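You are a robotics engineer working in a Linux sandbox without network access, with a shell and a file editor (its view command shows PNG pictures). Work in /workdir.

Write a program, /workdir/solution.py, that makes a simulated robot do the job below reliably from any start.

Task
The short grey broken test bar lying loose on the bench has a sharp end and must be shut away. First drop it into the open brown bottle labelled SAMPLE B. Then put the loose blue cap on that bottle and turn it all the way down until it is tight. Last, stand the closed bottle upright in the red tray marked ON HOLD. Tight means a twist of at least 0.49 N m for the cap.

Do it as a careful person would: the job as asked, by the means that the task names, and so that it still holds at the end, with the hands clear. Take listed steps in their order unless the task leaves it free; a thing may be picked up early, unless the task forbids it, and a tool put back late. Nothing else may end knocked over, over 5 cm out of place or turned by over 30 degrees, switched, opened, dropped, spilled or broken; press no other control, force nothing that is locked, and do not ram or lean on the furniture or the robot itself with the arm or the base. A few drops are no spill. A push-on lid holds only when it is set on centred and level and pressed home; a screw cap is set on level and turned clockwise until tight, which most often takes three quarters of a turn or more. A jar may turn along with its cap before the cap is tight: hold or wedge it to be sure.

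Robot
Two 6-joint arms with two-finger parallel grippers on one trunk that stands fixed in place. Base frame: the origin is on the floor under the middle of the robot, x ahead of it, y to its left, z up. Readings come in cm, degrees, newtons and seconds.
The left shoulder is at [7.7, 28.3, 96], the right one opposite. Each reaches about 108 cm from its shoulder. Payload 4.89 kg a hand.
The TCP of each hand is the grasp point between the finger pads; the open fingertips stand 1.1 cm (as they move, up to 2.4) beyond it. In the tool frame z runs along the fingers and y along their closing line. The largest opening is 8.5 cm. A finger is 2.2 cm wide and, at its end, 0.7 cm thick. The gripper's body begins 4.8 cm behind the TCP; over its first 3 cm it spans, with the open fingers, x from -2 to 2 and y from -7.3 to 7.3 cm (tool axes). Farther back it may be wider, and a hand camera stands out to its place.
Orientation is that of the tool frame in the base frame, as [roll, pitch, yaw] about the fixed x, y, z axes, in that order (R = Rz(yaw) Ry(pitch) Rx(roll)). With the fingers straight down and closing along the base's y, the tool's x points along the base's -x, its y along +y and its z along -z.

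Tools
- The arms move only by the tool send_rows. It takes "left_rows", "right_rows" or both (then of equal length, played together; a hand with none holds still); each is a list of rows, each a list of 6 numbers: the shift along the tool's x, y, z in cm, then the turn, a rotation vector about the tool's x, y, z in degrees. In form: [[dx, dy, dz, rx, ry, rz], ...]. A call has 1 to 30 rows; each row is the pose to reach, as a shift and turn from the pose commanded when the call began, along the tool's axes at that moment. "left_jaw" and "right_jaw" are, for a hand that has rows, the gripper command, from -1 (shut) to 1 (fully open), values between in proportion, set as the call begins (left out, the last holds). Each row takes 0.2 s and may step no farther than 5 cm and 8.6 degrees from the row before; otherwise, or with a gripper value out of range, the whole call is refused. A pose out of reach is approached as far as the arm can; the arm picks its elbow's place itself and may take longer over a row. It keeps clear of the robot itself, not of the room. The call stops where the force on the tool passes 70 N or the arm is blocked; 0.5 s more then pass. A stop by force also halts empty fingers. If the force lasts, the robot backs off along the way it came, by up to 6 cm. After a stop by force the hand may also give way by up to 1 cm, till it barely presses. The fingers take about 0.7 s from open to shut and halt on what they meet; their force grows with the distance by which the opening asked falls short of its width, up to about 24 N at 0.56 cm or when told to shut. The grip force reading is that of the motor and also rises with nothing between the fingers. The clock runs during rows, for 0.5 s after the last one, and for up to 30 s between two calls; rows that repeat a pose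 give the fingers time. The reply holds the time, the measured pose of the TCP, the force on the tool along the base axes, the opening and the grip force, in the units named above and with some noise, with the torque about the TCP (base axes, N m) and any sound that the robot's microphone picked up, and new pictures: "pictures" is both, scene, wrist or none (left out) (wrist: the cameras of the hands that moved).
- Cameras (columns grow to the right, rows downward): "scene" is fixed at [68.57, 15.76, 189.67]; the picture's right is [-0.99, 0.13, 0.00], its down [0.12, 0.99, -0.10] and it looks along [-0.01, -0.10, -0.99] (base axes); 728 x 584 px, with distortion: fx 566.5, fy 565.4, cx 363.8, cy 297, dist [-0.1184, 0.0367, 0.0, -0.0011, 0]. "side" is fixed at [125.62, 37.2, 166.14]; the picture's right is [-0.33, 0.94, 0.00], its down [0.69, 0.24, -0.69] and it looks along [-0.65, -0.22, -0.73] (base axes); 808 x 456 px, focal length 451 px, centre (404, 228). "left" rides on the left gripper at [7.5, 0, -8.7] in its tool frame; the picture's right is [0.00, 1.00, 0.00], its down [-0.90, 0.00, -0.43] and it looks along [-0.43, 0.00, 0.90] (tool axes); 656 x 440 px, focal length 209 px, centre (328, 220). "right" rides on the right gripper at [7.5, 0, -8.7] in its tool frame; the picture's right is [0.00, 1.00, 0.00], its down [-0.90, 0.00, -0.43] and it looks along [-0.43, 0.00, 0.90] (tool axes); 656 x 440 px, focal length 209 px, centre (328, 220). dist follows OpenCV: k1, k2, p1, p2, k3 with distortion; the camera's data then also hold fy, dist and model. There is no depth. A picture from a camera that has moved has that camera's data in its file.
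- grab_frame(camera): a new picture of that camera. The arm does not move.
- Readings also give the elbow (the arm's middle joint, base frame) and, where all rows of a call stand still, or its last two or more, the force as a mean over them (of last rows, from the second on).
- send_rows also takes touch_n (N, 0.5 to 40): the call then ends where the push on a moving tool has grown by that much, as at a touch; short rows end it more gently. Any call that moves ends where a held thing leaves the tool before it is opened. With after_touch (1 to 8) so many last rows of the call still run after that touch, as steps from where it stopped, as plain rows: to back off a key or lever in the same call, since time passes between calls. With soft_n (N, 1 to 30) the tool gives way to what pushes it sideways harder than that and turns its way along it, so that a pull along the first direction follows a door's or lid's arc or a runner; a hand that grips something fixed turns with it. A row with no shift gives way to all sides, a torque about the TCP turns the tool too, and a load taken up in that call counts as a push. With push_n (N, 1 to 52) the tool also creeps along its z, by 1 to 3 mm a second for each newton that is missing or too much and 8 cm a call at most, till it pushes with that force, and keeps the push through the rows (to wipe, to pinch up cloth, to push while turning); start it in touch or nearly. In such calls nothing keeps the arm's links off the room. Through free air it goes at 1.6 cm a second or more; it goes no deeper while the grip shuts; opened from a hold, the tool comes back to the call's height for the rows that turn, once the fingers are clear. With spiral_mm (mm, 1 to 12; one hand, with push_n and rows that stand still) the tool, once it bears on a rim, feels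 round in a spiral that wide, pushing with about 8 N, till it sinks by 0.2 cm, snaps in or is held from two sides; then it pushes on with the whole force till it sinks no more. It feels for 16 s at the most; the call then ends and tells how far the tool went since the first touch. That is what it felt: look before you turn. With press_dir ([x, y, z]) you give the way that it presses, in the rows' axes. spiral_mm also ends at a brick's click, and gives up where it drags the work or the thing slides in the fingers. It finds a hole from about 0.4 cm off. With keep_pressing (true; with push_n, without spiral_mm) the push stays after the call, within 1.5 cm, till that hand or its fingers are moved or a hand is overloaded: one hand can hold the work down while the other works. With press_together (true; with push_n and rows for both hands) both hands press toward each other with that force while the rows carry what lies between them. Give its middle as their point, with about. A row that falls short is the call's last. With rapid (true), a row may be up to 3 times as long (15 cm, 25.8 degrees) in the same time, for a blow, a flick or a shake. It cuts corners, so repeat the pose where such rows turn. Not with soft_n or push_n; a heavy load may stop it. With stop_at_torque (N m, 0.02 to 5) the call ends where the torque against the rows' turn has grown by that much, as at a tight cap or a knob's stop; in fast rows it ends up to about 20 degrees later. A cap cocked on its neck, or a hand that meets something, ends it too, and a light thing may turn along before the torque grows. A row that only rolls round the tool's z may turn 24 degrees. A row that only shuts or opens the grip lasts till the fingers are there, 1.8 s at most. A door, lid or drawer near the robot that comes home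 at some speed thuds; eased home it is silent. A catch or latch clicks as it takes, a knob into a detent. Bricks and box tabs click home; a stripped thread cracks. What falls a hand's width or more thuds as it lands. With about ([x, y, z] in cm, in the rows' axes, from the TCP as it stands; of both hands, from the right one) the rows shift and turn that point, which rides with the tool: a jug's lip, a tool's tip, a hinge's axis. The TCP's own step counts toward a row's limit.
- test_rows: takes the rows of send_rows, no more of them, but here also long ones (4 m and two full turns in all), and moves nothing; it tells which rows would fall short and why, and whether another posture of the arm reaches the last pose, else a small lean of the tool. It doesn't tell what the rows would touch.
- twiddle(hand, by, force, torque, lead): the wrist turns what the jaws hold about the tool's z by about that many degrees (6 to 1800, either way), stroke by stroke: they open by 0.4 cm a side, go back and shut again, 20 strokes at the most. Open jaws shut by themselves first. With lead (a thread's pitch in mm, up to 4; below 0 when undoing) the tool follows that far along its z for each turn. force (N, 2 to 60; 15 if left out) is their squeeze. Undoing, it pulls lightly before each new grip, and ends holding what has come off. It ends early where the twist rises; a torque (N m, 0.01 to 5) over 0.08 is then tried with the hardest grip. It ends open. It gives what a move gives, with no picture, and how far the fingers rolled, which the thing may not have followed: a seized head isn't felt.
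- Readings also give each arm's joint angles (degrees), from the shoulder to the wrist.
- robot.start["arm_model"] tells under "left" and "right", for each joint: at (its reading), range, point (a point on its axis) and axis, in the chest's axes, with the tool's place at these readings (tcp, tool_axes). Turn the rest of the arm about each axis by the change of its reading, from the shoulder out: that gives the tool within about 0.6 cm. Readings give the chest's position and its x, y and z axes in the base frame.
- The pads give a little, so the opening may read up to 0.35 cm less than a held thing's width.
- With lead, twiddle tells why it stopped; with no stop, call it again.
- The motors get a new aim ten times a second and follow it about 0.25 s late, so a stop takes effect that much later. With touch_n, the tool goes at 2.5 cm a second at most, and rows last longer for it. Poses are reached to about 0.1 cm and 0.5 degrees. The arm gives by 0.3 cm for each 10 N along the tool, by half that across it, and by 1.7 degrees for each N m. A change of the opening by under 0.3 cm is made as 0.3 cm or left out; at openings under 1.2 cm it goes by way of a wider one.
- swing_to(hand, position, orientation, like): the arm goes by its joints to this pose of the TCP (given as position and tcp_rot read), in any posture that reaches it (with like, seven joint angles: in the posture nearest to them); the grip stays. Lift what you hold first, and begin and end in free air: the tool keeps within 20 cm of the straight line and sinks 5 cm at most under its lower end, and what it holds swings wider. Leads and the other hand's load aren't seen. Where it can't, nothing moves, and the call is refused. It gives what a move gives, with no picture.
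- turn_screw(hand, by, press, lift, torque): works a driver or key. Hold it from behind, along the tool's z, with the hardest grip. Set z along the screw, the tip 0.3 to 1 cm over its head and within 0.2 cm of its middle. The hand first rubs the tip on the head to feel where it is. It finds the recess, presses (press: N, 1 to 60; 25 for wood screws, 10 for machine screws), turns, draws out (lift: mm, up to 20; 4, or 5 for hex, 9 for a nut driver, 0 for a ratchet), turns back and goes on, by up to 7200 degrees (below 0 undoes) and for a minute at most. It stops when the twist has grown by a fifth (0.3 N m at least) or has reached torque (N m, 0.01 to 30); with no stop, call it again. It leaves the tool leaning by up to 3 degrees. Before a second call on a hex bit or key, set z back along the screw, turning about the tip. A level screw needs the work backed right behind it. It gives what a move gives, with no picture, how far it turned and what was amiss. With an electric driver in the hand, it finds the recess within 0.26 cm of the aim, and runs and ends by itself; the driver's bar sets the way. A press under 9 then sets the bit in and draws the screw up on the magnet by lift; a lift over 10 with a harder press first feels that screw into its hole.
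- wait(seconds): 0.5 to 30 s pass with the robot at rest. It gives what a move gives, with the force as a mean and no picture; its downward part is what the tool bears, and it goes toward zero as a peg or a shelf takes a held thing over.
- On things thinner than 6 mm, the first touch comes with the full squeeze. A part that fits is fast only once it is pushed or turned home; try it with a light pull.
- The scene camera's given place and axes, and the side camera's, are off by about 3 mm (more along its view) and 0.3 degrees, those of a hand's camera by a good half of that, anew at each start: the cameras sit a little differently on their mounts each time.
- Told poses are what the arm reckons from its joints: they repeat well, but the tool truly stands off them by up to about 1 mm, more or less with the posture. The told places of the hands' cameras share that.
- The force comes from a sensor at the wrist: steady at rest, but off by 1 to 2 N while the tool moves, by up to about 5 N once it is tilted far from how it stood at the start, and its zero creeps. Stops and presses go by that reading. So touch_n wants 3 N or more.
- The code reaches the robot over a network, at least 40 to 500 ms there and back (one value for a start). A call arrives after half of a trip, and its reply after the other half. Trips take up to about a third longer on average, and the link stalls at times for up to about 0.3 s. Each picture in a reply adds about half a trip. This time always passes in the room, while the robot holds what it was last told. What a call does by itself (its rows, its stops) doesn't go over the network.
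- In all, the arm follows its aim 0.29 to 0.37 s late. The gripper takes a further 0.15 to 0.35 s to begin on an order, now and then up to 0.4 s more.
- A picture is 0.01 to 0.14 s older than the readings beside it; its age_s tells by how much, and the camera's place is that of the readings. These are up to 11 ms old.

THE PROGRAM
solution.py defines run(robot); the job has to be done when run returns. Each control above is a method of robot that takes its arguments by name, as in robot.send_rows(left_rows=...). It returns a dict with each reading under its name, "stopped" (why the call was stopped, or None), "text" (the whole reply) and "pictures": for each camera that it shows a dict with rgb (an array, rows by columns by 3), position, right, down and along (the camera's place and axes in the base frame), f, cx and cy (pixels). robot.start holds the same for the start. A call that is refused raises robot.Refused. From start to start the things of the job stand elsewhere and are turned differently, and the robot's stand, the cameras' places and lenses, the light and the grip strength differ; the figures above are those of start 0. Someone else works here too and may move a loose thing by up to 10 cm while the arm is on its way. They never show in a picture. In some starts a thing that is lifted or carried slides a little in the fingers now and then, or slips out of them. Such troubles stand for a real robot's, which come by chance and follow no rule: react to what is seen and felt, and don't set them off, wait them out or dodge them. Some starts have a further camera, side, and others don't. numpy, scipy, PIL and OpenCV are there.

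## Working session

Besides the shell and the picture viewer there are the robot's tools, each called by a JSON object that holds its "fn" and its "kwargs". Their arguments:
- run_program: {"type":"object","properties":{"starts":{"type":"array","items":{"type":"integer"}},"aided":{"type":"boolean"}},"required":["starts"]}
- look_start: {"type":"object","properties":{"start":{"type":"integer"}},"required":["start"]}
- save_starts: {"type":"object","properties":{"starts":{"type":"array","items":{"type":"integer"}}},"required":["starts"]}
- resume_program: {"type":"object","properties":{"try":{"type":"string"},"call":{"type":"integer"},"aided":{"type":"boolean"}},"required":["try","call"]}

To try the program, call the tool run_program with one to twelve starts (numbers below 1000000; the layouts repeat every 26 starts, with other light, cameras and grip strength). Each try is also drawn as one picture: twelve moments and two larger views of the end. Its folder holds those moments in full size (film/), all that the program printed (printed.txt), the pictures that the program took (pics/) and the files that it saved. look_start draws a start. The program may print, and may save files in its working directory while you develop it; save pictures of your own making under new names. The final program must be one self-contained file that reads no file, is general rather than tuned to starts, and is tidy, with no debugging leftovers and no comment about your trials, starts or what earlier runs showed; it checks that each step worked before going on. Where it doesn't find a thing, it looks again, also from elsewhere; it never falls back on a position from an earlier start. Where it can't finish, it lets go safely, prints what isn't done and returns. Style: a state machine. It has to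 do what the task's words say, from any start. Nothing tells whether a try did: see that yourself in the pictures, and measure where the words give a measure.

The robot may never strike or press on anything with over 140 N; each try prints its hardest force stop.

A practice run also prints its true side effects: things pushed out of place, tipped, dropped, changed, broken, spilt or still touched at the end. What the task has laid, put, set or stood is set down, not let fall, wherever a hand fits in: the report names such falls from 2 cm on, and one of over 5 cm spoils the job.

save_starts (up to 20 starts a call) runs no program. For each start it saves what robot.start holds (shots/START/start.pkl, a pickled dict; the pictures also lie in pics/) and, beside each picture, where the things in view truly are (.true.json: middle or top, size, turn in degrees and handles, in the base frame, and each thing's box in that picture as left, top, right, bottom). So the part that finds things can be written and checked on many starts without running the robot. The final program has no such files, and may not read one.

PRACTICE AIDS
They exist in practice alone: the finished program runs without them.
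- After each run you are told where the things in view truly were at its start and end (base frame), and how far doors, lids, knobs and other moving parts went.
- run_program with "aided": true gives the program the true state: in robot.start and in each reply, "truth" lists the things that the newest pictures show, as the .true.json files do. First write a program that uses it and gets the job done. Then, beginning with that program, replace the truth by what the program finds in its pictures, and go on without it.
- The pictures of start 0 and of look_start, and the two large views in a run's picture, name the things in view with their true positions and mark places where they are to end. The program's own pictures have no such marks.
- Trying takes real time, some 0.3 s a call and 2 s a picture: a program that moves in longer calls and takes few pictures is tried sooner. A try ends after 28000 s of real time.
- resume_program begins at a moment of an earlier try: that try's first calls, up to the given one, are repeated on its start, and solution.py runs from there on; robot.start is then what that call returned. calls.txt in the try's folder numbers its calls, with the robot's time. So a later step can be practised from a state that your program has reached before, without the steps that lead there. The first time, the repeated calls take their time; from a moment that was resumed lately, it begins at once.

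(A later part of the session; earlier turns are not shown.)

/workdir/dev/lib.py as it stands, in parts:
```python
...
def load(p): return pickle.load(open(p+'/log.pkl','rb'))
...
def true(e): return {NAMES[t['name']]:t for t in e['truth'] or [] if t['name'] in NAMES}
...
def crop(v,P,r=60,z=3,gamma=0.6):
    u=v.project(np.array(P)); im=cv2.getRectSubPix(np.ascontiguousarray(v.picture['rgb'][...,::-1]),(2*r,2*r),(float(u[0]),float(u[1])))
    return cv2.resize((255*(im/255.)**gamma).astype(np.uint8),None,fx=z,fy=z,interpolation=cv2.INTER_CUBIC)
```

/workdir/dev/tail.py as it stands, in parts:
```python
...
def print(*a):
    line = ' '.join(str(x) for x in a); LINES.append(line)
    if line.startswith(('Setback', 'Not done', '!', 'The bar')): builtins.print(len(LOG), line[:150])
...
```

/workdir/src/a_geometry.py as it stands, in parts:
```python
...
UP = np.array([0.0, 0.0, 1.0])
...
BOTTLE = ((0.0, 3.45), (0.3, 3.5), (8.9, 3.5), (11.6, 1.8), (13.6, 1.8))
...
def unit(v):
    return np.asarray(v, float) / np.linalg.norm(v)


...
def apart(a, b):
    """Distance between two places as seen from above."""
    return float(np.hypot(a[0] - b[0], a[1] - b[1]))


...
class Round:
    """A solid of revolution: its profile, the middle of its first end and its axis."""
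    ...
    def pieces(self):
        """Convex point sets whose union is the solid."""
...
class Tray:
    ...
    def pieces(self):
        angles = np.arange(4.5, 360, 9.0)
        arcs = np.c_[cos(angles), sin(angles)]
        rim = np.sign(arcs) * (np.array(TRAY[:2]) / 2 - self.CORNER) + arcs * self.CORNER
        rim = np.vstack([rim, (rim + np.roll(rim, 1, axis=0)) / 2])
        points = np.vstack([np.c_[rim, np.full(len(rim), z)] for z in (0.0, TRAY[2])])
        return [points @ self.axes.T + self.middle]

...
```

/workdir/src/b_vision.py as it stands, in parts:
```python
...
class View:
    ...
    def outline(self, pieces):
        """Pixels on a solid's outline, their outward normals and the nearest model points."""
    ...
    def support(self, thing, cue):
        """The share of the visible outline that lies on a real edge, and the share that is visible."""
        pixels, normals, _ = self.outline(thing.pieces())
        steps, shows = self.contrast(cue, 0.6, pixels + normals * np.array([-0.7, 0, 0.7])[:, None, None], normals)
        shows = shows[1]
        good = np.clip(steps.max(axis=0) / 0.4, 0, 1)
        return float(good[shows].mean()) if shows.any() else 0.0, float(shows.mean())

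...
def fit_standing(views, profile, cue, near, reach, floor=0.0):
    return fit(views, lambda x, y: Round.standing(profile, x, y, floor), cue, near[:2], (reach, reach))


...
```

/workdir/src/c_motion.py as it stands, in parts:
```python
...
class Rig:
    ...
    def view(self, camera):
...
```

View /workdir/runs/016_start16/film.png

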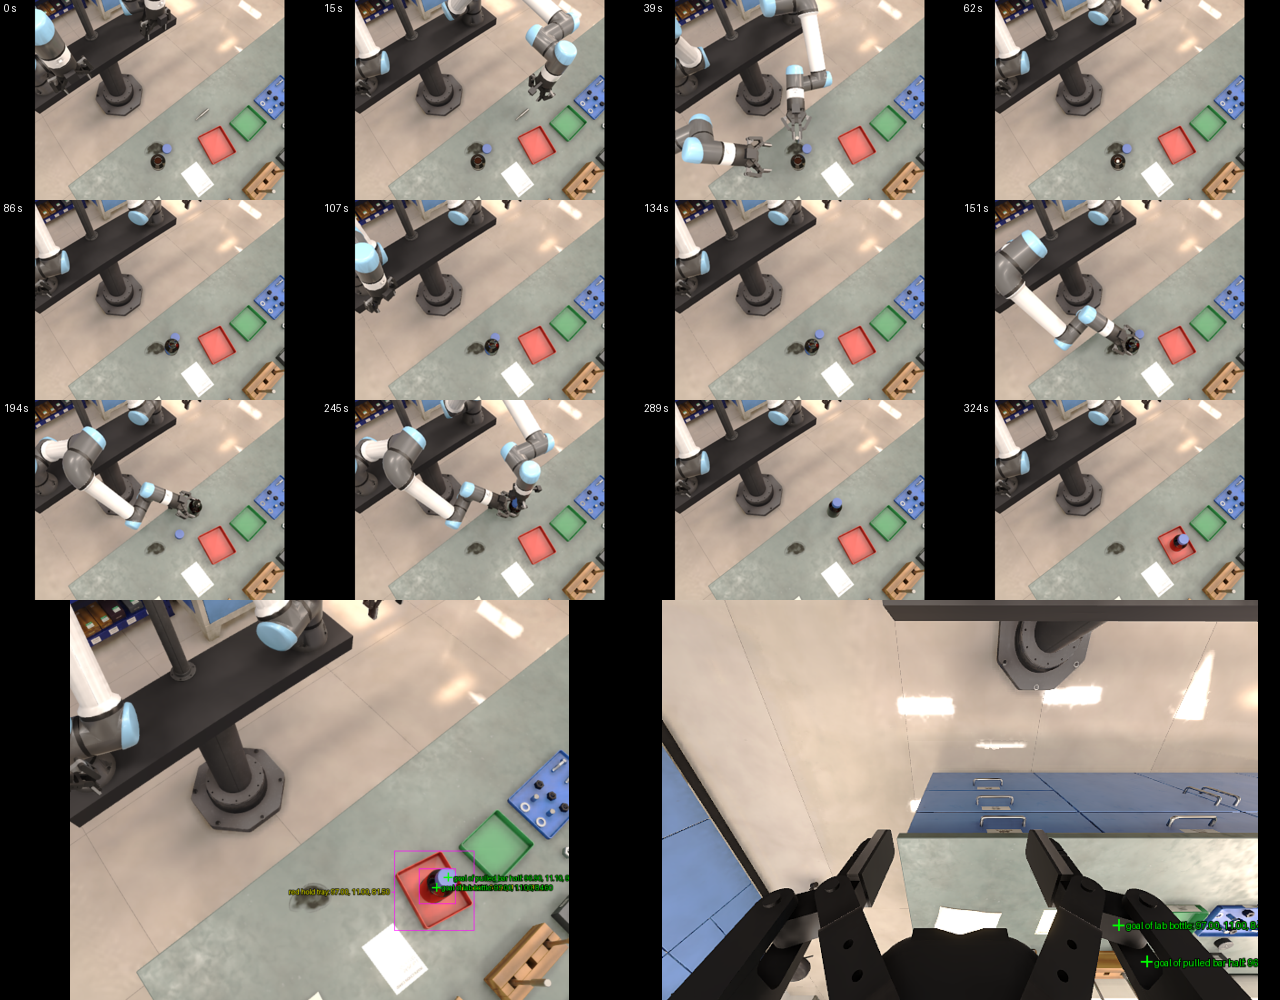

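```bash
cd /workdir && python3 - <<'E'
from dev.lib import *
L=load('runs/016_start16')
for e in L[28:64]:
    t=true(e)
    print(e['n'],e['control'],e['who'][1:4],e['readings']['clock'],np.array(e['readings']['right_position']),e['readings']['right_gripper_width'],np.array(e['readings']['right_contact_force']),{k:(v['centre'],v.get('tilt')) for k,v in t.items() if k in('bottle','cap')})
E
for s in 17 18 19 20; do echo "=== $s"; cut -c1-200 runs/016_start$s/dev.txt | grep -v "^[A-Z_]*$"; done
```

```text
28 send_rows ['follow', 'go', 'take'] 66.4 [ 77.47 -20.35 103.04] 8.52 [-0.9 -2.3  3.4] {'bottle': ([84.7, -18.0, 86.8], 0), 'cap': ([82.0, -10.0, 81.3], 0)}
29 grab_frame ['mind_bottle', 'take', 'pick_up'] 66.4 [ 77.47 -20.35 103.04] 8.52 [-0.9 -2.3  3.4] {'bottle': ([84.7, -18.0, 86.8], 0), 'cap': ([82.0, -10.0, 81.3], 0)}
30 send_rows ['follow', 'go', 'take'] 68.5 [ 77.54 -20.29  92.48] 8.52 [-1.  -1.8  2.7] {'bottle': ([84.7, -18.0, 86.8], 0), 'cap': ([82.0, -10.0, 81.3], 0)}
31 grab_frame ['take', 'pick_up', 'rearrange'] 68.5 [ 77.54 -20.29  92.48] 8.52 [-1.  -1.8  2.7] {'bottle': ([84.7, -18.0, 86.8], 0), 'cap': ([82.0, -10.0, 81.3], 0)}
32 send_rows ['follow', 'go', 'move'] 69.9 [ 79.06 -19.6   91.6 ] 8.52 [-1.4 -2.2  2.9] {'bottle': ([84.7, -18.0, 86.8], 0), 'cap': ([82.0, -10.0, 81.3], 0)}
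33 send_rows ['follow', 'feel', 'close_in'] 74.7 [ 84.94 -17.85  87.26] 8.52 [-0.5 -2.2  3.3] {'bottle': ([84.7, -18.0, 86.8], 0), 'cap': ([82.0, -10.0, 81.3], 0)}
34 send_rows ['set_fingers', 'close_on', 'close_in'] 77.0 [ 84.93 -17.85  87.27] 6.76 [-1.3 -2.4  3.8] {'bottle': ([84.7, -18.0, 86.8], 0), 'cap': ([82.0, -10.0, 81.3], 0)}
35 send_rows ['follow', 'go', 'pick_up'] 78.3 [ 84.99 -17.86  88.24] 6.76 [-1.  -2.2 -1.1] {'bottle': ([84.8, -18.0, 87.8], 0), 'cap': ([82.0, -10.0, 81.3], 0)}
36 send_rows ['follow', 'go', 'travel'] 80.8 [80.83 -9.1  92.8 ] 3.6 [-2.6 -3.8 16.7] {'bottle': ([83.2, -8.2, 86.8], 0), 'cap': ([80.3, -3.0, 81.3], 0)}
37 send_rows ['follow', 'go', 'travel'] 85.8 [ 40.35 -41.83 115.09] 8.52 [ 0.6 -0.3 -0.2] {'bottle': ([83.3, -8.2, 86.8], 0)}
38 grab_frame ['views', 'survey', 'survey'] 85.8 [ 40.35 -41.83 115.09] 8.52 [ 0.6 -0.3 -0.2] {'bottle': ([83.3, -8.2, 86.8], 0)}
39 send_rows ['follow', 'go', 'take'] 91.8 [ 72.42  -3.36 104.39] 6.44 [-4.  -1.4  0.4] {'bottle': ([83.3, -8.2, 86.8], 0), 'cap': ([80.3, -3.0, 81.3], 0)}
40 send_rows ['follow', 'go', 'take'] 93.3 [ 77.18   2.6  102.99] 6.44 [-4.2 -2.5  0.7] {'bottle': ([83.3, -8.2, 86.8], 0), 'cap': ([80.3, -3.0, 81.3], 0)}
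41 grab_frame ['mind_bottle', 'take', 'pick_up'] 93.3 [ 77.18   2.6  102.99] 6.44 [-4.2 -2.5  0.7] {'bottle': ([83.3, -8.2, 86.8], 0), 'cap': ([80.3, -3.0, 81.3], 0)}
42 send_rows ['follow', 'go', 'take'] 96.0 [77.28  2.45 85.16] 6.44 [-4.  -2.   0.9] {'bottle': ([83.3, -8.2, 86.8], 0), 'cap': ([80.3, -3.0, 81.3], 0)}
43 grab_frame ['take', 'pick_up', 'rearrange'] 96.0 [77.28  2.45 85.16] 6.44 [-4.  -2.   0.9] {'bottle': ([83.3, -8.2, 86.8], 0), 'cap': ([80.3, -3.0, 81.3], 0)}
44 send_rows ['follow', 'go', 'move'] 97.4 [76.93  1.99 84.79] 6.44 [-4.2 -1.3  1.4] {'bottle': ([83.3, -8.2, 86.8], 0), 'cap': ([80.3, -3.0, 81.3], 0)}
45 send_rows ['follow', 'go', 'move'] 98.4 [76.93  1.99 84.77] 6.44 [-3.6 -1.3  0.8] {'bottle': ([83.3, -8.2, 86.8], 0), 'cap': ([80.3, -3.0, 81.3], 0)}
46 send_rows ['follow', 'feel', 'close_in'] 99.5 [76.93  1.87 84.77] 6.44 [-3.9 -1.5  1. ] {'bottle': ([83.3, -8.2, 86.8], 0), 'cap': ([80.3, -3.0, 81.3], 0)}
47 send_rows ['follow', 'go', 'draw_back'] 101.3 [74.31  5.52 86.92] 6.44 [-3.2 -2.2  0.4] {'bottle': ([83.3, -8.2, 86.8], 0), 'cap': ([80.3, -3.0, 81.3], 0)}
48 send_rows ['follow', 'go', 'travel'] 106.9 [ 45.94 -33.66 112.97] 8.52 [-0.2  0.5 -0.2] {'bottle': ([83.3, -8.2, 86.8], 0)}
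49 send_rows ['follow', 'go', 'travel'] 108.8 [ 39.99 -42.01 115.04] 8.52 [ 0.1  0.6 -0.3] {'bottle': ([83.3, -8.2, 86.8], 0)}
50 grab_frame ['views', 'survey', 'survey'] 108.8 [ 39.99 -42.01 115.04] 8.52 [ 0.1  0.6 -0.3] {'bottle': ([83.3, -8.2, 86.8], 0)}
51 send_rows ['follow', 'go', 'take'] 114.3 [ 77.77   1.59 103.19] 6.44 [-2.9 -1.3 -0.1] {'bottle': ([83.3, -8.2, 86.8], 0), 'cap': ([80.3, -3.0, 81.3], 0)}
52 grab_frame ['mind_bottle', 'take', 'pick_up'] 114.3 [ 77.77   1.59 103.19] 6.44 [-2.9 -1.3 -0.1] {'bottle': ([83.3, -8.2, 86.8], 0), 'cap': ([80.3, -3.0, 81.3], 0)}
53 send_rows ['follow', 'go', 'take'] 116.9 [77.73  1.58 87.22] 6.44 [-1.9 -1.6  0.4] {'bottle': ([83.3, -8.2, 86.8], 0), 'cap': ([80.3, -3.0, 81.3], 0)}
54 grab_frame ['take', 'pick_up', 'rearrange'] 116.9 [77.73  1.58 87.22] 6.44 [-1.9 -1.6  0.4] {'bottle': ([83.3, -8.2, 86.8], 0), 'cap': ([80.3, -3.0, 81.3], 0)}
55 send_rows ['follow', 'go', 'move'] 118.5 [78.25  1.49 86.24] 6.44 [-2.2 -0.7  0.3] {'bottle': ([83.3, -8.2, 86.8], 0), 'cap': ([80.3, -3.0, 81.3], 0)}
56 send_rows ['follow', 'feel', 'close_in'] 121.2 [79.24 -0.7  83.67] 6.44 [-2.8 -1.3  0.1] {'bottle': ([83.3, -8.2, 86.8], 0), 'cap': ([80.3, -3.0, 81.3], 0)}
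57 send_rows ['set_fingers', 'close_on', 'close_in'] 123.6 [79.24 -0.71 83.68] 4.39 [-2.6 -1.1  0.1] {'bottle': ([83.3, -8.2, 86.8], 0), 'cap': ([80.2, -3.1, 81.3], 0)}
58 send_rows ['follow', 'go', 'pick_up'] 124.9 [79.24 -0.72 84.65] 4.39 [-2.1 -1.2 -0.6] {'bottle': ([83.3, -8.2, 86.8], 0), 'cap': ([80.2, -3.1, 82.3], 0)}
59 send_rows ['follow', 'go', 'travel'] 128.1 [77.    2.34 85.22] 1.04 [-0.4 -0.6  1.6] {'bottle': ([83.3, -8.2, 86.8], 0), 'cap': ([80.4, -0.1, 81.3], 0)}
60 send_rows ['follow', 'go', 'travel'] 134.5 [ 40.04 -41.99 114.94] 8.48 [1.  0.2 0.3] {'bottle': ([83.3, -8.2, 86.8], 0)}
61 grab_frame ['views', 'survey', 'survey'] 134.5 [ 40.04 -41.99 114.94] 8.48 [1.  0.2 0.3] {'bottle': ([83.3, -8.2, 86.8], 0)}
62 send_rows ['follow', 'go', 'take'] 139.4 [ 76.37 -11.45 103.11] 8.48 [-1.2 -3.   3.2] {'bottle': ([83.3, -8.2, 86.8], 0), 'cap': ([80.4, -0.1, 81.3], 0)}
63 grab_frame ['mind_bottle', 'take', 'pick_up'] 139.4 [ 76.37 -11.45 103.11] 8.48 [-1.2 -3.   3.2] {'bottle': ([83.3, -8.2, 86.8], 0), 'cap': ([80.4, -0.1, 81.3], 0)}
=== 17
   t 5.5 n 3 {'bottle': ([68.2, -1.3, 86.8], [0.0, 0.0, 1.0]), 'cap': ([76.6, -4.6, 81.3], [0.0, 0.0, 1.0]), 'bar': ([74.6, 22.4, 80.8], [-0.0, -1.0, 0.0])} tray [104.81  14.65] cap_on False
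   plan ('left', 100, 3.4, -16)
   refit 6 mind_bottle bottle err [-0.33  0.47  0.  ] was [-0.33  0.47  0.  ] [array([1., 1.])]
   refit 8 sight bar err [ 0.22  0.23 -0.05] was [-0.4   0.43 -0.05] [array([0.97, 1.  ])]
   refit 17 sight bottle err [-0.1  -0.06  0.  ] was [-0.33  0.47  0.  ] [array([0.93, 0.37]), array([0.92, 1.  ])]
   held 19 belief err [ 0.04 -0.04  0.2 ] true tilt 180 fit err [ 0.01 -0.01  0.  ] fit pitch 1.5
   refit 23 drop_bar bottle err [-0.05  0.02  0.  ] was [-0.1  -0.06  0.  ] [array([0.92, 0.9 ])]
   t 57.0 n 28 {'bottle': ([68.2, -1.3, 86.8], [0.0, 0.0, 1.0]), 'cap': ([76.6, -4.6, 81.3], [0.0, 0.0, 1.0])} tray [104.81  14.62] cap_on False
   plan [('right', 65, 5.6, 18), ('left', 0, 1.3, 132)]
   refit 31 sight bottle err [-0.2  -0.07  0.  ] was [-0.33  0.47  0.  ] [array([0.87, 1.  ])]
   refit 33 sight bottle err [0.08 0.1  0.  ] was [-0.2  -0.07  0.  ] [array([0.84, 1.  ])]
   refit 36 mind_bottle bottle err [-0.22 -0.13  0.  ] was [-0.06  0.01  0.  ] [array([0.83, 0.75])]
   refit 38 sight bottle err [ 0.27 -0.01  0.  ] was [-0.06  0.01  0.  ] [array([0.92, 1.  ])]
   refit 45 sight cap err [-0.11 -0.04  0.  ] was [-0.44  0.38  0.  ] [array([1., 1.])]
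   turn 400.0 [68.41 -1.79 94.25] [0.05 0.07 0.5 ] [ 0.07  0.08 -0.49] 30.0
   turn 420.0 [68.41 -1.78 94.24] [0.04 0.07 0.73] [ 0.18 -0.05 -0.69] 30.1
   t 169.3 n 87 {'bottle': ([68.2, -1.3, 87.1], [0.0, 0.0, 1.0])} tray [104.83  14.62] cap_on True
   plan [('left', 55, 7.0, -35), ([104.8, 14.6, 87.5], [0.0, 0.0, 1.0])]
   refit 89 mind_bottle bottle err [ 0.1  -0.12  0.3 ] was [-0.33  0.41  0.3 ] [array([0.9, 1. ])]
   refit 91 sight bottle err [ 0.25 -0.29  0.3 ] was [-0.33  0.41  0.3 ] [array([0.97, 1.  ])]
   slid 97 belief err [ 0.3  -0.08  0.25] fit err [ 0.19 -0.04  0.33] [0.95 0.47]
   tray 99 [ 0.08 -0.03  0.  ] [1.   0.61]
   t 205.9 n 105 {'bottle': ([104.2, 15.2, 87.1], [0.0, 0.0, 1.0])} tray [104.81  14.62] cap_on True
   plan [('left', 55, 7.0, -35), ([104.8, 14.6, 87.5], [0.0, 0.0, 1.0])]
Done: put the bar into the bottle.
Done: turn the cap tight.
Done: stand the bottle in the red tray.
=== 18
   t 5.8 n 3 {'bottle': ([64.7, -7.3, 86.8], [0.0, 0.0, 1.0]), 'cap': ([77.3, -10.6, 81.3], [0.0, 0.0, 1.0]), 'bar': ([75.3, 16.5, 80.8], [0.0, -1.0, 0.0])} tray [92.3  11.87] cap_on False
   plan ('left', 100, 3.4, -20)
   refit 6 mind_bottle bottle err [ 0.44 -0.49  0.  ] was [ 0.44 -0.49  0.  ] [array([0.9, 1. ])]
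   refit 8 sight bar err [-0.16  0.28 -0.05] was [ 0.3  -0.47 -0.05] [array([0.99, 1.  ])]
   refit 17 sight bottle err [ 0.16 -0.    0.  ] was [ 0.44 -0.49  0.  ] [array([1.  , 0.33]), array([0.98, 1.  ])]
   held 19 belief err [-0.05  0.05  0.11] true tilt 180 fit err [ 0.14 -0.11 -0.29] fit pitch 1.5
   refit 23 drop_bar bottle err [ 0.09 -0.04  0.  ] was [ 0.16 -0.    0.  ] [array([0.98, 0.93])]
   t 59.2 n 28 {'bottle': ([64.7, -7.3, 86.8], [0.0, 0.0, 1.0]), 'cap': ([77.3, -10.6, 81.3], [0.0, 0.0, 1.0])} tray [92.3  11.88] cap_on False
   plan [('left', 65, 5.6, -40), ('right', 0, 1.3, 170)]
   refit 31 sight bottle err [-0.06 -0.08  0.  ] was [ 0.44 -0.49  0.  ] [array([0.94, 1.  ])]
   refit 33 sight bottle err [ 0.15 -0.38  0.  ] was [-0.06 -0.08  0.  ] [array([0.88, 1.  ])]
   refit 37 mind_bottle bottle err [ 0.44 -0.19  0.  ] was [ 0.05 -0.23  0.  ] [array([0.98, 0.78])]
   refit 39 sight bottle err [ 0.57 -0.29  0.  ] was [ 0.05 -0.23  0.  ] [array([0.94, 1.  ])]
   refit 46 sight cap err [ 0.01 -0.26  0.  ] was [ 0.31 -0.65  0.  ] [array([1., 1.])]
   turn 400.0 [64.3  -6.94 94.21] [-0.01  0.    0.6 ] [ 0.09  0.31 -0.45] 32.5
   turn 420.0 [64.28 -6.95 94.2 ] [0.   0.04 0.79] [ 0.07  0.24 -0.7 ] 31.8
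   t 179.7 n 88 {'bottle': ([64.7, -7.4, 87.1], [0.0, 0.0, 1.0])} tray [92.3  11.85] cap_on True
   plan [('right', 55, 7.0, 30), ([92.3, 11.9, 87.5], [0.0, 0.0, 1.0])]
   refit 90 mind_bottle bottle err [0.44 0.02 0.3 ] was [ 0.46 -0.55  0.3 ] [array([0.85, 1.  ])]
   refit 92 sight bottle err [0.59 0.15 0.3 ] was [ 0.46 -0.55  0.3 ] [array([0.91, 1.  ])]
   slid 98 belief err [0.6  0.32 0.66] fit err [0.81 0.45 0.08] [0.7  0.54]
   tray 100 [0.   0.03 0.  ] [1.   0.63]
   t 216.4 n 106 {'bottle': ([92.5, 11.4, 87.1], [0.0, 0.0, 1.0])} tray [92.3  11.88] cap_on True
   plan [('right', 55, 7.0, 30), ([92.3, 11.9, 87.5], [0.0, 0.0, 1.0])]
Done: put the bar into the bottle.
Done: turn the cap tight.
Done: stand the bottle in the red tray.
=== 19
   t 5.6 n 3 {'bottle': ([86.3, -20.8, 86.8], [0.0, 0.0, 1.0]), 'cap': ([77.2, -15.1, 81.3], [0.0, 0.0, 1.0]), 'bar': ([75.2, 11.9, 80.8], [-0.0, -1.0, 0.0])} tray [103.75   5.8 ] cap_on False
   plan ('left', 100, 3.4, -24)
   refit 6 mind_bottle bottle err [ 0.24 -0.09  0.  ] was [ 0.24 -0.09  0.  ] [array([1., 1.])]
   refit 8 sight bar err [ 0.08 -0.05 -0.05] was [ 0.25 -0.12 -0.05] [array([0.99, 1.  ])]
   refit 17 sight bottle err [0.31 0.31 0.  ] was [ 0.24 -0.09  0.  ] [array([0.39, 0.35]), array([0.91, 1.  ])]
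   held 19 belief err [-0.06 -0.01 -0.09] true tilt 179 fit err [ 0.06 -0.11  0.11] fit pitch 0.0
   refit 23 drop_bar bottle err [0.34 0.36 0.  ] was [0.31 0.31 0.  ] [array([0.93, 0.9 ])]
   t 64.0 n 28 {'bottle': ([86.3, -20.7, 86.8], [0.0, 0.0, 1.0]), 'cap': ([77.2, -15.1, 81.3], [0.0, 0.0, 1.0])} tray [103.76   5.79] cap_on False
   plan [('right', 55, 7.0, 15), ([73.0, 0.0, 86.8], [0.0, 0.0, 1.0])]
   refit 30 mind_bottle bottle err [0.53 0.17 0.  ] was [ 0.27 -0.13  0.  ] [array([0.82, 1.  ])]
   refit 32 sight bottle err [0.8  0.19 0.  ] was [ 0.27 -0.13  0.  ] [array([0.86, 1.  ])]
   t 97.2 n 42 {'bottle': ([72.7, -0.4, 86.8], [0.0, 0.0, 1.0]), 'cap': ([77.2, -15.1, 81.3], [0.0, 0.0, 1.0])} tray [103.77   5.8 ] cap_on False
   plan [('left', 65, 5.6, -32), ('right', 0, 1.3, 167)]
   refit 44 sight bottle err [0.29 0.04 0.  ] was [ 0.38 -0.14  0.  ] [array([0.94, 1.  ])]
   refit 46 sight bottle err [0.07 0.04 0.  ] was [0.29 0.04 0.  ] [array([0.96, 1.  ])]
   refit 48 sight bottle err [0.24 0.1  0.  ] was [0.07 0.04 0.  ] [array([0.97, 1.  ])]
   refit 50 sight bottle err [ 0.16 -0.05  0.  ] was [0.24 0.1  0.  ] [array([1., 1.])]
   refit 54 mind_bottle bottle err [ 0.04 -0.21  0.  ] was [0.18 0.04 0.  ] [array([0.84, 0.75])]
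   refit 56 sight bottle err [ 0.33 -0.35  0.  ] was [0.18 0.04 0.  ] [array([0.94, 1.  ])]
   refit 63 sight cap err [ 0.17 -0.02  0.  ] was [ 0.19 -0.12  0.  ] [array([1., 1.])]
   turn 400.0 [72.41 -0.2  94.18] [-0.11  0.27  0.52] [-0.22 -0.03 -0.62] 28.9
   turn 420.0 [72.41 -0.19 94.17] [-0.05  0.18  0.74] [-0.24 -0.11 -0.82] 28.6
   t 229.9 n 105 {'bottle': ([72.6, -0.4, 87.1], [0.0, 0.0, 1.0])} tray [103.75   5.8 ] cap_on True
   plan [('left', 55, 7.0, -32), ([103.7, 5.8, 87.5], [0.0, 0.0, 1.0])]
   refit 107 mind_bottle bottle err [ 0.07 -0.24  0.3 ] was [ 0.29 -0.19  0.3 ] [array([0.92, 1.  ])]
   refit 109 sight bottle err [ 0.26 -0.32  0.3 ] was [ 0.29 -0.19  0.3 ] [array([0.85, 1.  ])]
   slid 115 belief err [ 0.24 -0.21  0.28] fit err [ 0.36 -0.29  0.15] [0.82 0.49]
   tray 117 [ 0.03 -0.03  0.  ] [1.   0.65]
   t 269.1 n 123 {'bottle': ([103.9, 5.8, 87.1], [0.0, 0.0, 1.0])} tray [103.77   5.8 ] cap_on True
   plan [('left', 55, 7.0, -32), ([103.7, 5.8, 87.5], [0.0, 0.0, 1.0])]
Done: put the bar into the bottle.
Done: turn the cap tight.
Done: stand the bottle in the red tray.
=== 20
   t 6.1 n 3 {'bottle': ([77.1, -17.4, 86.8], [0.0, 0.0, 1.0]), 'cap': ([76.3, -9.9, 81.3], [0.0, 0.0, 1.0]), 'bar': ([74.4, 17.1, 80.8], [0.0, -1.0, 0.0])} tray [99.44 11.1 ] cap_on False
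   plan ('left', 100, 3.4, -20)
   refit 6 mind_bottle bottle err [-0.51  0.24  0.  ] was [-0.51  0.21  0.  ] [array([1., 1.])]
   refit 8 sight bar err [-0.25  0.16 -0.05] was [-0.62 -0.03 -0.05] [array([1., 1.])]
   refit 17 sight bottle err [0.05 0.16 0.  ] was [-0.51  0.21  0.  ] [array([0.97, 0.35]), array([0.86, 1.  ])]
   held 19 belief err [-0.02  0.03  0.16] true tilt 180 fit err [-0.09  0.1  -0.04] fit pitch -1.5
   refit 23 drop_bar bottle err [0.13 0.26 0.  ] was [0.05 0.16 0.  ] [array([0.84, 0.91])]
   t 67.8 n 28 {'bottle': ([77.1, -17.4, 86.8], [0.0, 0.0, 1.0]), 'cap': ([76.3, -9.9, 81.3], [0.0, 0.0, 1.0])} tray [99.48 11.11] cap_on False
   plan [('right', 55, 7.0, 19), ([73.0, 3.0, 86.8], [0.0, 0.0, 1.0])]
   refit 30 mind_bottle bottle err [0.23 0.17 0.  ] was [-0.51  0.25  0.  ] [array([0.83, 1.  ])]
   refit 32 sight bottle err [0.48 0.32 0.  ] was [-0.51  0.25  0.  ] [array([0.82, 1.  ])]
   t 103.0 n 42 {'bottle': ([72.2, 2.8, 86.8], [0.0, 0.0, 1.0]), 'cap': ([76.3, -9.9, 81.3], [0.0, 0.0, 1.0])} tray [99.49 11.08] cap_on False
   plan [('left', 65, 5.6, -31), ('right', 0, 1.3, 171)]
   refit 45 sight bottle err [0.26 0.2  0.  ] was [-0.43  0.09  0.  ] [array([0.97, 1.  ])]
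   refit 47 sight bottle err [ 0.12 -0.23  0.  ] was [0.26 0.2  0.  ] [array([0.87, 1.  ])]
   refit 51 mind_bottle bottle err [0.12 0.06 0.  ] was [ 0.19 -0.01  0.  ] [array([0.99, 0.74])]
   refit 53 sight bottle err [ 0.56 -0.14  0.  ] was [ 0.19 -0.01  0.  ] [array([0.94, 1.  ])]
   refit 60 sight cap err [ 0.09 -0.02  0.  ] was [-0.66  0.12  0.  ] [array([1., 1.])]
   @ 68 171.3 ['the right tool went since the first touch: [0.08, 0.05, -1.56]', 'stopped in row 3 (right hand): it sank and bears again, or is held from two sides; the commanded pose is now t']
   turn 400.0 [72.85  2.84 94.27] [-0.05  0.16  0.56] [-0.19 -0.05 -0.51] 28.6
   turn 420.0 [72.82  2.84 94.26] [-0.01  0.15  0.66] [-0.15  0.01 -0.62] 28.3
   t 244.4 n 103 {'bottle': ([72.3, 2.8, 87.1], [0.0, 0.0, 1.0])} tray [99.49 11.08] cap_on True
   plan [('left', 55, 7.0, -31), ([99.5, 11.1, 87.5], [0.0, 0.0, 1.0])]
   refit 105 mind_bottle bottle err [ 0.1  -0.02  0.3 ] was [-0.52  0.01  0.3 ] [array([1., 1.])]
   refit 107 sight bottle err [ 0.27 -0.14  0.3 ] was [-0.52  0.01  0.3 ] [array([1., 1.])]
   slid 113 belief err [ 0.27 -0.14  0.27] fit err [ 0.17 -0.1   0.44] [0.77 0.47]
   tray 115 [0.03 0.   0.  ] [1.   0.58]
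   t 285.8 n 121 {'bottle': ([98.5, 11.3, 87.1], [0.0, 0.0, 1.0])} tray [99.47 11.08] cap_on True
   plan [('left', 55, 7.0, -31), ([99.5, 11.1, 87.5], [0.0, 0.0, 1.0])]
Done: put the bar into the bottle.
Done: turn the cap tight.
Done: stand the bottle in the red tray.
```

```bash
cd /workdir && python3 - <<'E'
from dev.lib import *
L=load('runs/016_start16')
for n in (43,44,45,46,47): 
    e=L[n]; print(n, e['readings']['stopped'], e['readings']['right_joint angles'], e['readings']['right_tcp_rot']); 
print(L[46]['readings']['text'])
ims=[]
for n in (38,43,54):
    v=view(L[n]); ims.append(crop(v,[80.3,-3,81.3],r=40 if n==38 else 100,z=10 if n==38 else 4,gamma=0.8))
cv2.imwrite('v/a.png',cv2.resize(np.hstack(ims),None,fx=0.5,fy=0.5,interpolation=cv2.INTER_AREA))
E
sed -n 44,52p runs/016_start16/calls.txt | cut -c1-400
```

```text
43 None [37.7, 69.0, 0.0, 41.0, 95.7, 154.1, -74.0] [-179.7, -64.9, -59.5]
44 None [37.7, 65.7, 0.0, 51.4, 113.9, 154.8, -86.3] [-179.8, -64.8, -54.1]
45 None [37.7, 65.7, 0.0, 51.3, 113.8, 154.8, -86.3] [-179.8, -64.8, -54.1]
46 None [37.6, 65.6, 0.0, 51.7, 114.1, 154.8, -86.5] [-179.8, -64.8, -54.1]
47 None [40.6, 65.0, 0.0, 47.7, 103.1, 154.4, -79.3] [-179.8, -64.8, -54.1]
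clock: 99.5
left_position: [40.12, 42.01, 115.19]
left_tcp_rot: [179.8, 0.0, 179.8]
left_contact_force: [1.3, -0.5, 0.7]
left_moment: [0.07, 0.16, -0.01]
left_gripper_width: 8.48
left_gripper_force: 0.0
left_joint angles: [-23.0, -24.4, 0.0, 107.5, 83.2, 90.2, -23.2]
left_elbow: [-9.9, 34.5, 134.69]
right_position: [76.93, 1.87, 84.77]
right_tcp_rot: [-179.8, -64.8, -54.1]
right_contact_force: [-3.9, -1.5, 1.0]
right_moment: [0.13, -0.07, 0.46]
right_gripper_width: 6.44
right_gripper_force: 0.1
right_joint angles: [37.6, 65.6, 0.0, 51.7, 114.1, 154.8, -86.5]
right_elbow: [36.2, -17.79, 113.6]
right hand out of reach, approached as far as the arm can: row 2 (row 2: the arm would meet the robot's body; short by 0.7 cm and 1.0 degrees)
right joints allow a turn about the tool's z of: [110.0, 0.0]
chest position: [-0.01, -0.02, 95.99]
chest axes: [[1.0, 0.0, 0.0], [0.0, 1.0, 0.0], [0.0, 0.0, 1.0]]
44 96.2 s grab_frame
45 97.4 s send_rows
46 98.4 s send_rows
47 99.5 s send_rows
48 101.3 s send_rows
49 106.9 s send_rows
50 108.8 s send_rows
51 108.9 s grab_frame
52 114.3 s send_rows
```

View /workdir/v/a.png

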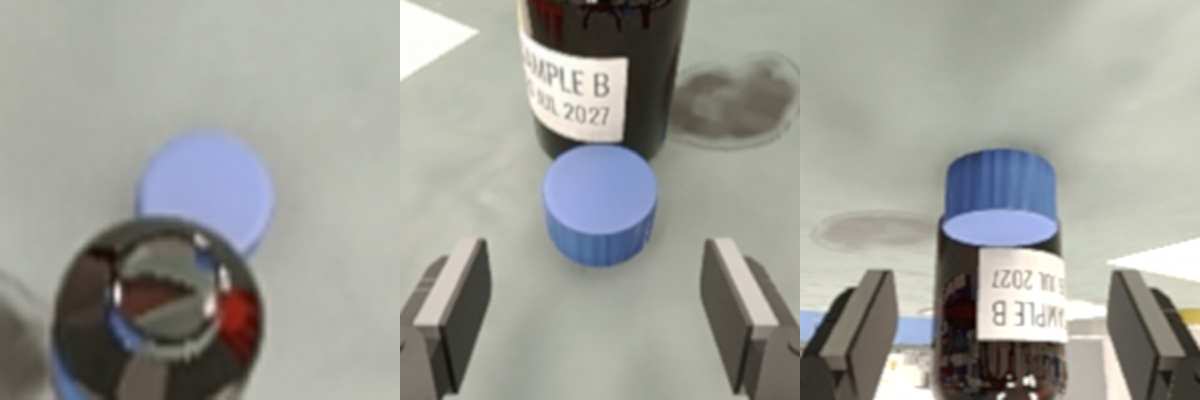

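```bash
cd /workdir && python3 - <<'E'
from dev.lib import *
Q=[]
for p in sorted(glob.glob('runs/01[56]_*')):
    L=load(p)
    for e in L:
        for h in ('left','right'): Q.append(np.delete(e['readings'][h+'_joint angles'],2))
        t=[l for l in e['readings']['text'].split('\n') if 'out of reach' in l or 'would meet' in l]
        if t and e['control']!='grab_frame': print(p,e['n'],e['who'][1:5],t[0][:200], [e['readings'][h+'_joint angles'] for h in('left','right') if t[0].startswith(h)])
Q=np.array(Q); print(np.percentile(Q,[0,1,5,50,95,99,100],axis=0))
E
cat dev/t_plan.py; ls dev; cat dev/arm.py | head -40
```

```text
runs/016_start16 44 ['follow', 'go', 'move', 'take'] right hand out of reach, approached as far as the arm can: row 2 (row 2: the arm would meet the robot's body; short by 0.6 cm and 5.0 degrees) [[37.7, 65.7, 0.0, 51.4, 113.9, 154.8, -86.3]]
runs/016_start16 45 ['follow', 'go', 'move', 'take'] right hand out of reach, approached as far as the arm can: row 1 (row 1: the arm would meet the robot's body; short by 0.7 cm and 4.0 degrees) [[37.7, 65.7, 0.0, 51.3, 113.8, 154.8, -86.3]]
runs/016_start16 46 ['follow', 'feel', 'close_in', 'take'] right hand out of reach, approached as far as the arm can: row 2 (row 2: the arm would meet the robot's body; short by 0.7 cm and 1.0 degrees) [[37.6, 65.6, 0.0, 51.7, 114.1, 154.8, -86.5]]
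[[ -23.8   -25.2     1.8    72.3    47.3  -163.9 ]
 [ -23.5   -24.9    36.44   83.     47.7  -156.1 ]
 [ -23.4   -24.8    53.02   83.1    68.11 -155.5 ]
 [  10.4    37.6   106.85  106.7    89.8   -21.4 ]
 [  29.     59.35  120.6   228.55   90.3    94.3 ]
 [  32.6    69.4   132.    234.6    95.97  156.1 ]
 [  40.6    90.4   135.7   249.3   154.8   164.2 ]]
import sys; sys.path.insert(0,'/workdir')
from dev.lib import *
np.set_printoptions(precision=1, suppress=True)
def d(p):
    if isinstance(p, Taking): return (p.hand.name[0], p.grip.slant, p.azimuth and round(p.azimuth))
    if isinstance(p, Round): return p.middle.round(0).tolist()[:2]
    return [d(x) for x in p] if p else None
class Fake:
    class Refused(Exception): pass
    def __init__(s,st): s.start=st
    def grab_frame(s,camera): return {'pictures':{camera:s.start['pictures'][camera]}}
def put(J,h,pose):
    r=J.rig.readings; r[h.name+'_position']=pose[0]; r[h.name+'_tcp_rot']=Rotation.from_matrix(pose[1]).as_euler('xyz',degrees=True); r[h.name+'_joint angles']=np.insert(h.arm.joints(*pose),2,0)
def job(s):
    J=Job(Fake(pickle.load(open(f'shots/{s}/start.pkl','rb'))))
    J.park=lambda *a:None
    J.survey()
    for h in J.rig.hands: put(J,h,h.rest)
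    return J
if __name__=='__main__':
  for s in range(int(sys.argv[1]),int(sys.argv[2])):
    J=job(s); out=f"{s} bot {J.things['bottle'].base[:2]}"; t0=time.time()
    for _ in range(8):
        try: st=J.choose()
        except Setback as e: out+=' FAIL '+str(e); break
        out+=f' | {st.name[:6]} {d(J.plan)}'.replace("'",'')
        if st is State.REARRANGE: J.things[J.plan[1].kind]=J.plan[1]
        elif st is State.TAKE_BAR:
            h,g,_=J.plan; az=J.planner.insertion(h,g)[1]; put(J,h,g.pose(bar_over(J.things['bottle'],-2.5),az)); w=J.planner.watch_pose(h.other,az)
            out+=f' az {az:.0f} q {h.joints.round()} W {w and (round(azimuth_of(w[1][:,2])-az), round(apart(w[0],J.things["bottle"].base)))}'; put(J,h,h.rest)
            J.bar_in=True; del J.things['bar']
        elif st is State.INSPECT_BOTTLE: J.tight=J.cap_on=True; del J.things['cap']; J.things['bottle']=Round(CAPPED,J.things['bottle'].base,UP)
        else: break
    print(out,f'{time.time()-t0:.0f}s')
arm.py
base.py
cam.py
exp.py
lib.py
stats.py
t_plan.py
t_scene.py
tail.py

ARM={'left': {'at': [7.11, -2.28, 0.0, 85.85, 83.49, 90.01, 7.11], 'range': [[-170.0, 170.0], [-95.0, 112.0], [0.0, 0.0], [2.0, 164.0], [-66.0, 273.0], [-170.0, 170.0], [-175.0, 175.0]], 'point': [[6.0, 42.0, 0.0], [4.29, 28.31, 0.0], [4.29, 28.31, 0.0], [4.24, 41.51, 42.47], [42.89, 36.69, 46.86], [41.32, 24.09, 46.86], [51.23, 22.85, 36.84]], 'axis': [[0.0, 0.0, -1.0], [0.1239, 0.9923, 0.0], [0.0, 0.0, 0.0], [0.1239, 0.9923, 0.0], [-0.1239, -0.9923, 0.0], [0.9923, -0.1239, -0.0014], [0.0014, -0.0004, 1.0]], 'slides': [0.0, 0.0, 0.0, 0.0, 0.0, 0.0, 0.0], 'tcp': [51.21, 22.86, 22.64], 'tool_axes': [[-1.0, 0.0, 0.0014], [0.0, 1.0, 0.0004], [-0.0014, 0.0004, -1.0]]}, 'right': {'at': [17.55, -4.28, 0.0, 80.26, 76.08, 90.01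, 17.53], 'range': [[-170.0, 170.0], [-95.0, 112.0], [0.0, 0.0], [2.0, 164.0], [-66.0, 273.0], [-170.0, 170.0], [-175.0, 175.0]], 'point': [[6.0, -42.0, 0.0], [1.84, -28.84, 0.0], [1.84, -28.84, 0.0], [2.77, -42.29, 42.38], [39.03, -30.82, 51.88], [35.2, -18.71, 51.88], [44.75, -15.69, 41.9]], 'axis': [[0.0, 0.0, 1.0], [-0.3015, 0.9535, 0.0], [0.0, 0.0, 0.0], [-0.3015, 0.9535, 0.0], [0.3015, -0.9535, 0.0], [-0.9535, -0.3015, -0.0018], [0.0017, 0.0003, -1.0]], 'slides': [0.0, 0.0, 0.0, 0.0, 0.0, 0.0, 0.0], 'tcp': [44.78, -15.69, 27.69], 'tool_axes': [[-1.0, -0.0003, -0.0017], [-0.0003, 1.0, 0.0003], [0.0017, 0.0003, -1.0]]}}
```

```bash
cd /workdir && python3 - <<'E'
from dev.lib import *
ims=[]
for p in sorted(glob.glob('runs/016_*')):
    L=load(p)
    es=[e for e in L if e['control']=='grab_frame' and 'aim_bar' in e['who']][:2]
    T=np.array(true(es[0])['bottle']['centre']); b=Round(*es[0]['things']['bottle'])
    out=[]
    for e in es:
        v=view(e); f=fit_standing([v],BOTTLE,'dark',b.base,1.8); d=unit((f.base-v.position)*[1,1,0]); er=(f.middle-T)
        out.append((v.position,d,f)); print(p[-7:],list(e['pictures']),'range err %.2f lateral %.2f'%(er@d,er@np.cross(UP,d)),'dist %.0f'%apart(v.position,f.base),np.round(v.support(f,'dark'),2))
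    N=np.array([np.cross(UP,d)[:2] for _,d,_ in out]); x=np.linalg.solve(N,[n@f.base[:2] for n,(_,_,f) in zip(N,out)]); print('    tri',x-T[:2])
    v=view(es[1]); im=np.ascontiguousarray(v.picture['rgb'][...,::-1]); px,_,_=v.outline(out[1][2].pieces())
    for u in px: cv2.circle(im,(int(u[0]),int(u[1])),1,(0,255,0),-1)
    ims.append(cv2.resize(im,None,fx=0.6,fy=0.6,interpolation=cv2.INTER_AREA))
cv2.imwrite('v/a.png',np.vstack([np.hstack(ims[:3]),np.hstack(ims[3:])]))
E
```

```text
start14 ['right'] range err 0.67 lateral 0.14 dist 23 [0.9 1. ]
start14 ['left'] range err 0.50 lateral -0.31 dist 19 [0.95 0.35]
    tri [-0.29 -0.17]
start16 ['right'] range err 0.45 lateral 0.19 dist 23 [0.92 1.  ]
start16 ['left'] range err -0.12 lateral -0.08 dist 19 [1.   0.34]
    tri [-0.2   0.05]
start17 ['right'] range err -0.03 lateral 0.04 dist 23 [0.92 1.  ]
start17 ['left'] range err 0.12 lateral -0.17 dist 20 [0.96 0.39]
    tri [-0.13 -0.11]
start18 ['right'] range err -0.01 lateral -0.13 dist 23 [0.98 1.  ]
start18 ['left'] range err 0.42 lateral 0.12 dist 19 [1.   0.34]
    tri [0.18 0.01]
start19 ['right'] range err 0.49 lateral -0.05 dist 23 [0.91 1.  ]
start19 ['left'] range err 0.11 lateral -0.09 dist 19 [0.87 0.35]
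    tri [-0.02 -0.1 ]
start20 ['right'] range err 0.22 lateral 0.07 dist 23 [0.85 1.  ]
start20 ['left'] range err -0.11 lateral 0.12 dist 19 [0.98 0.35]
    tri [0.03 0.14]
```

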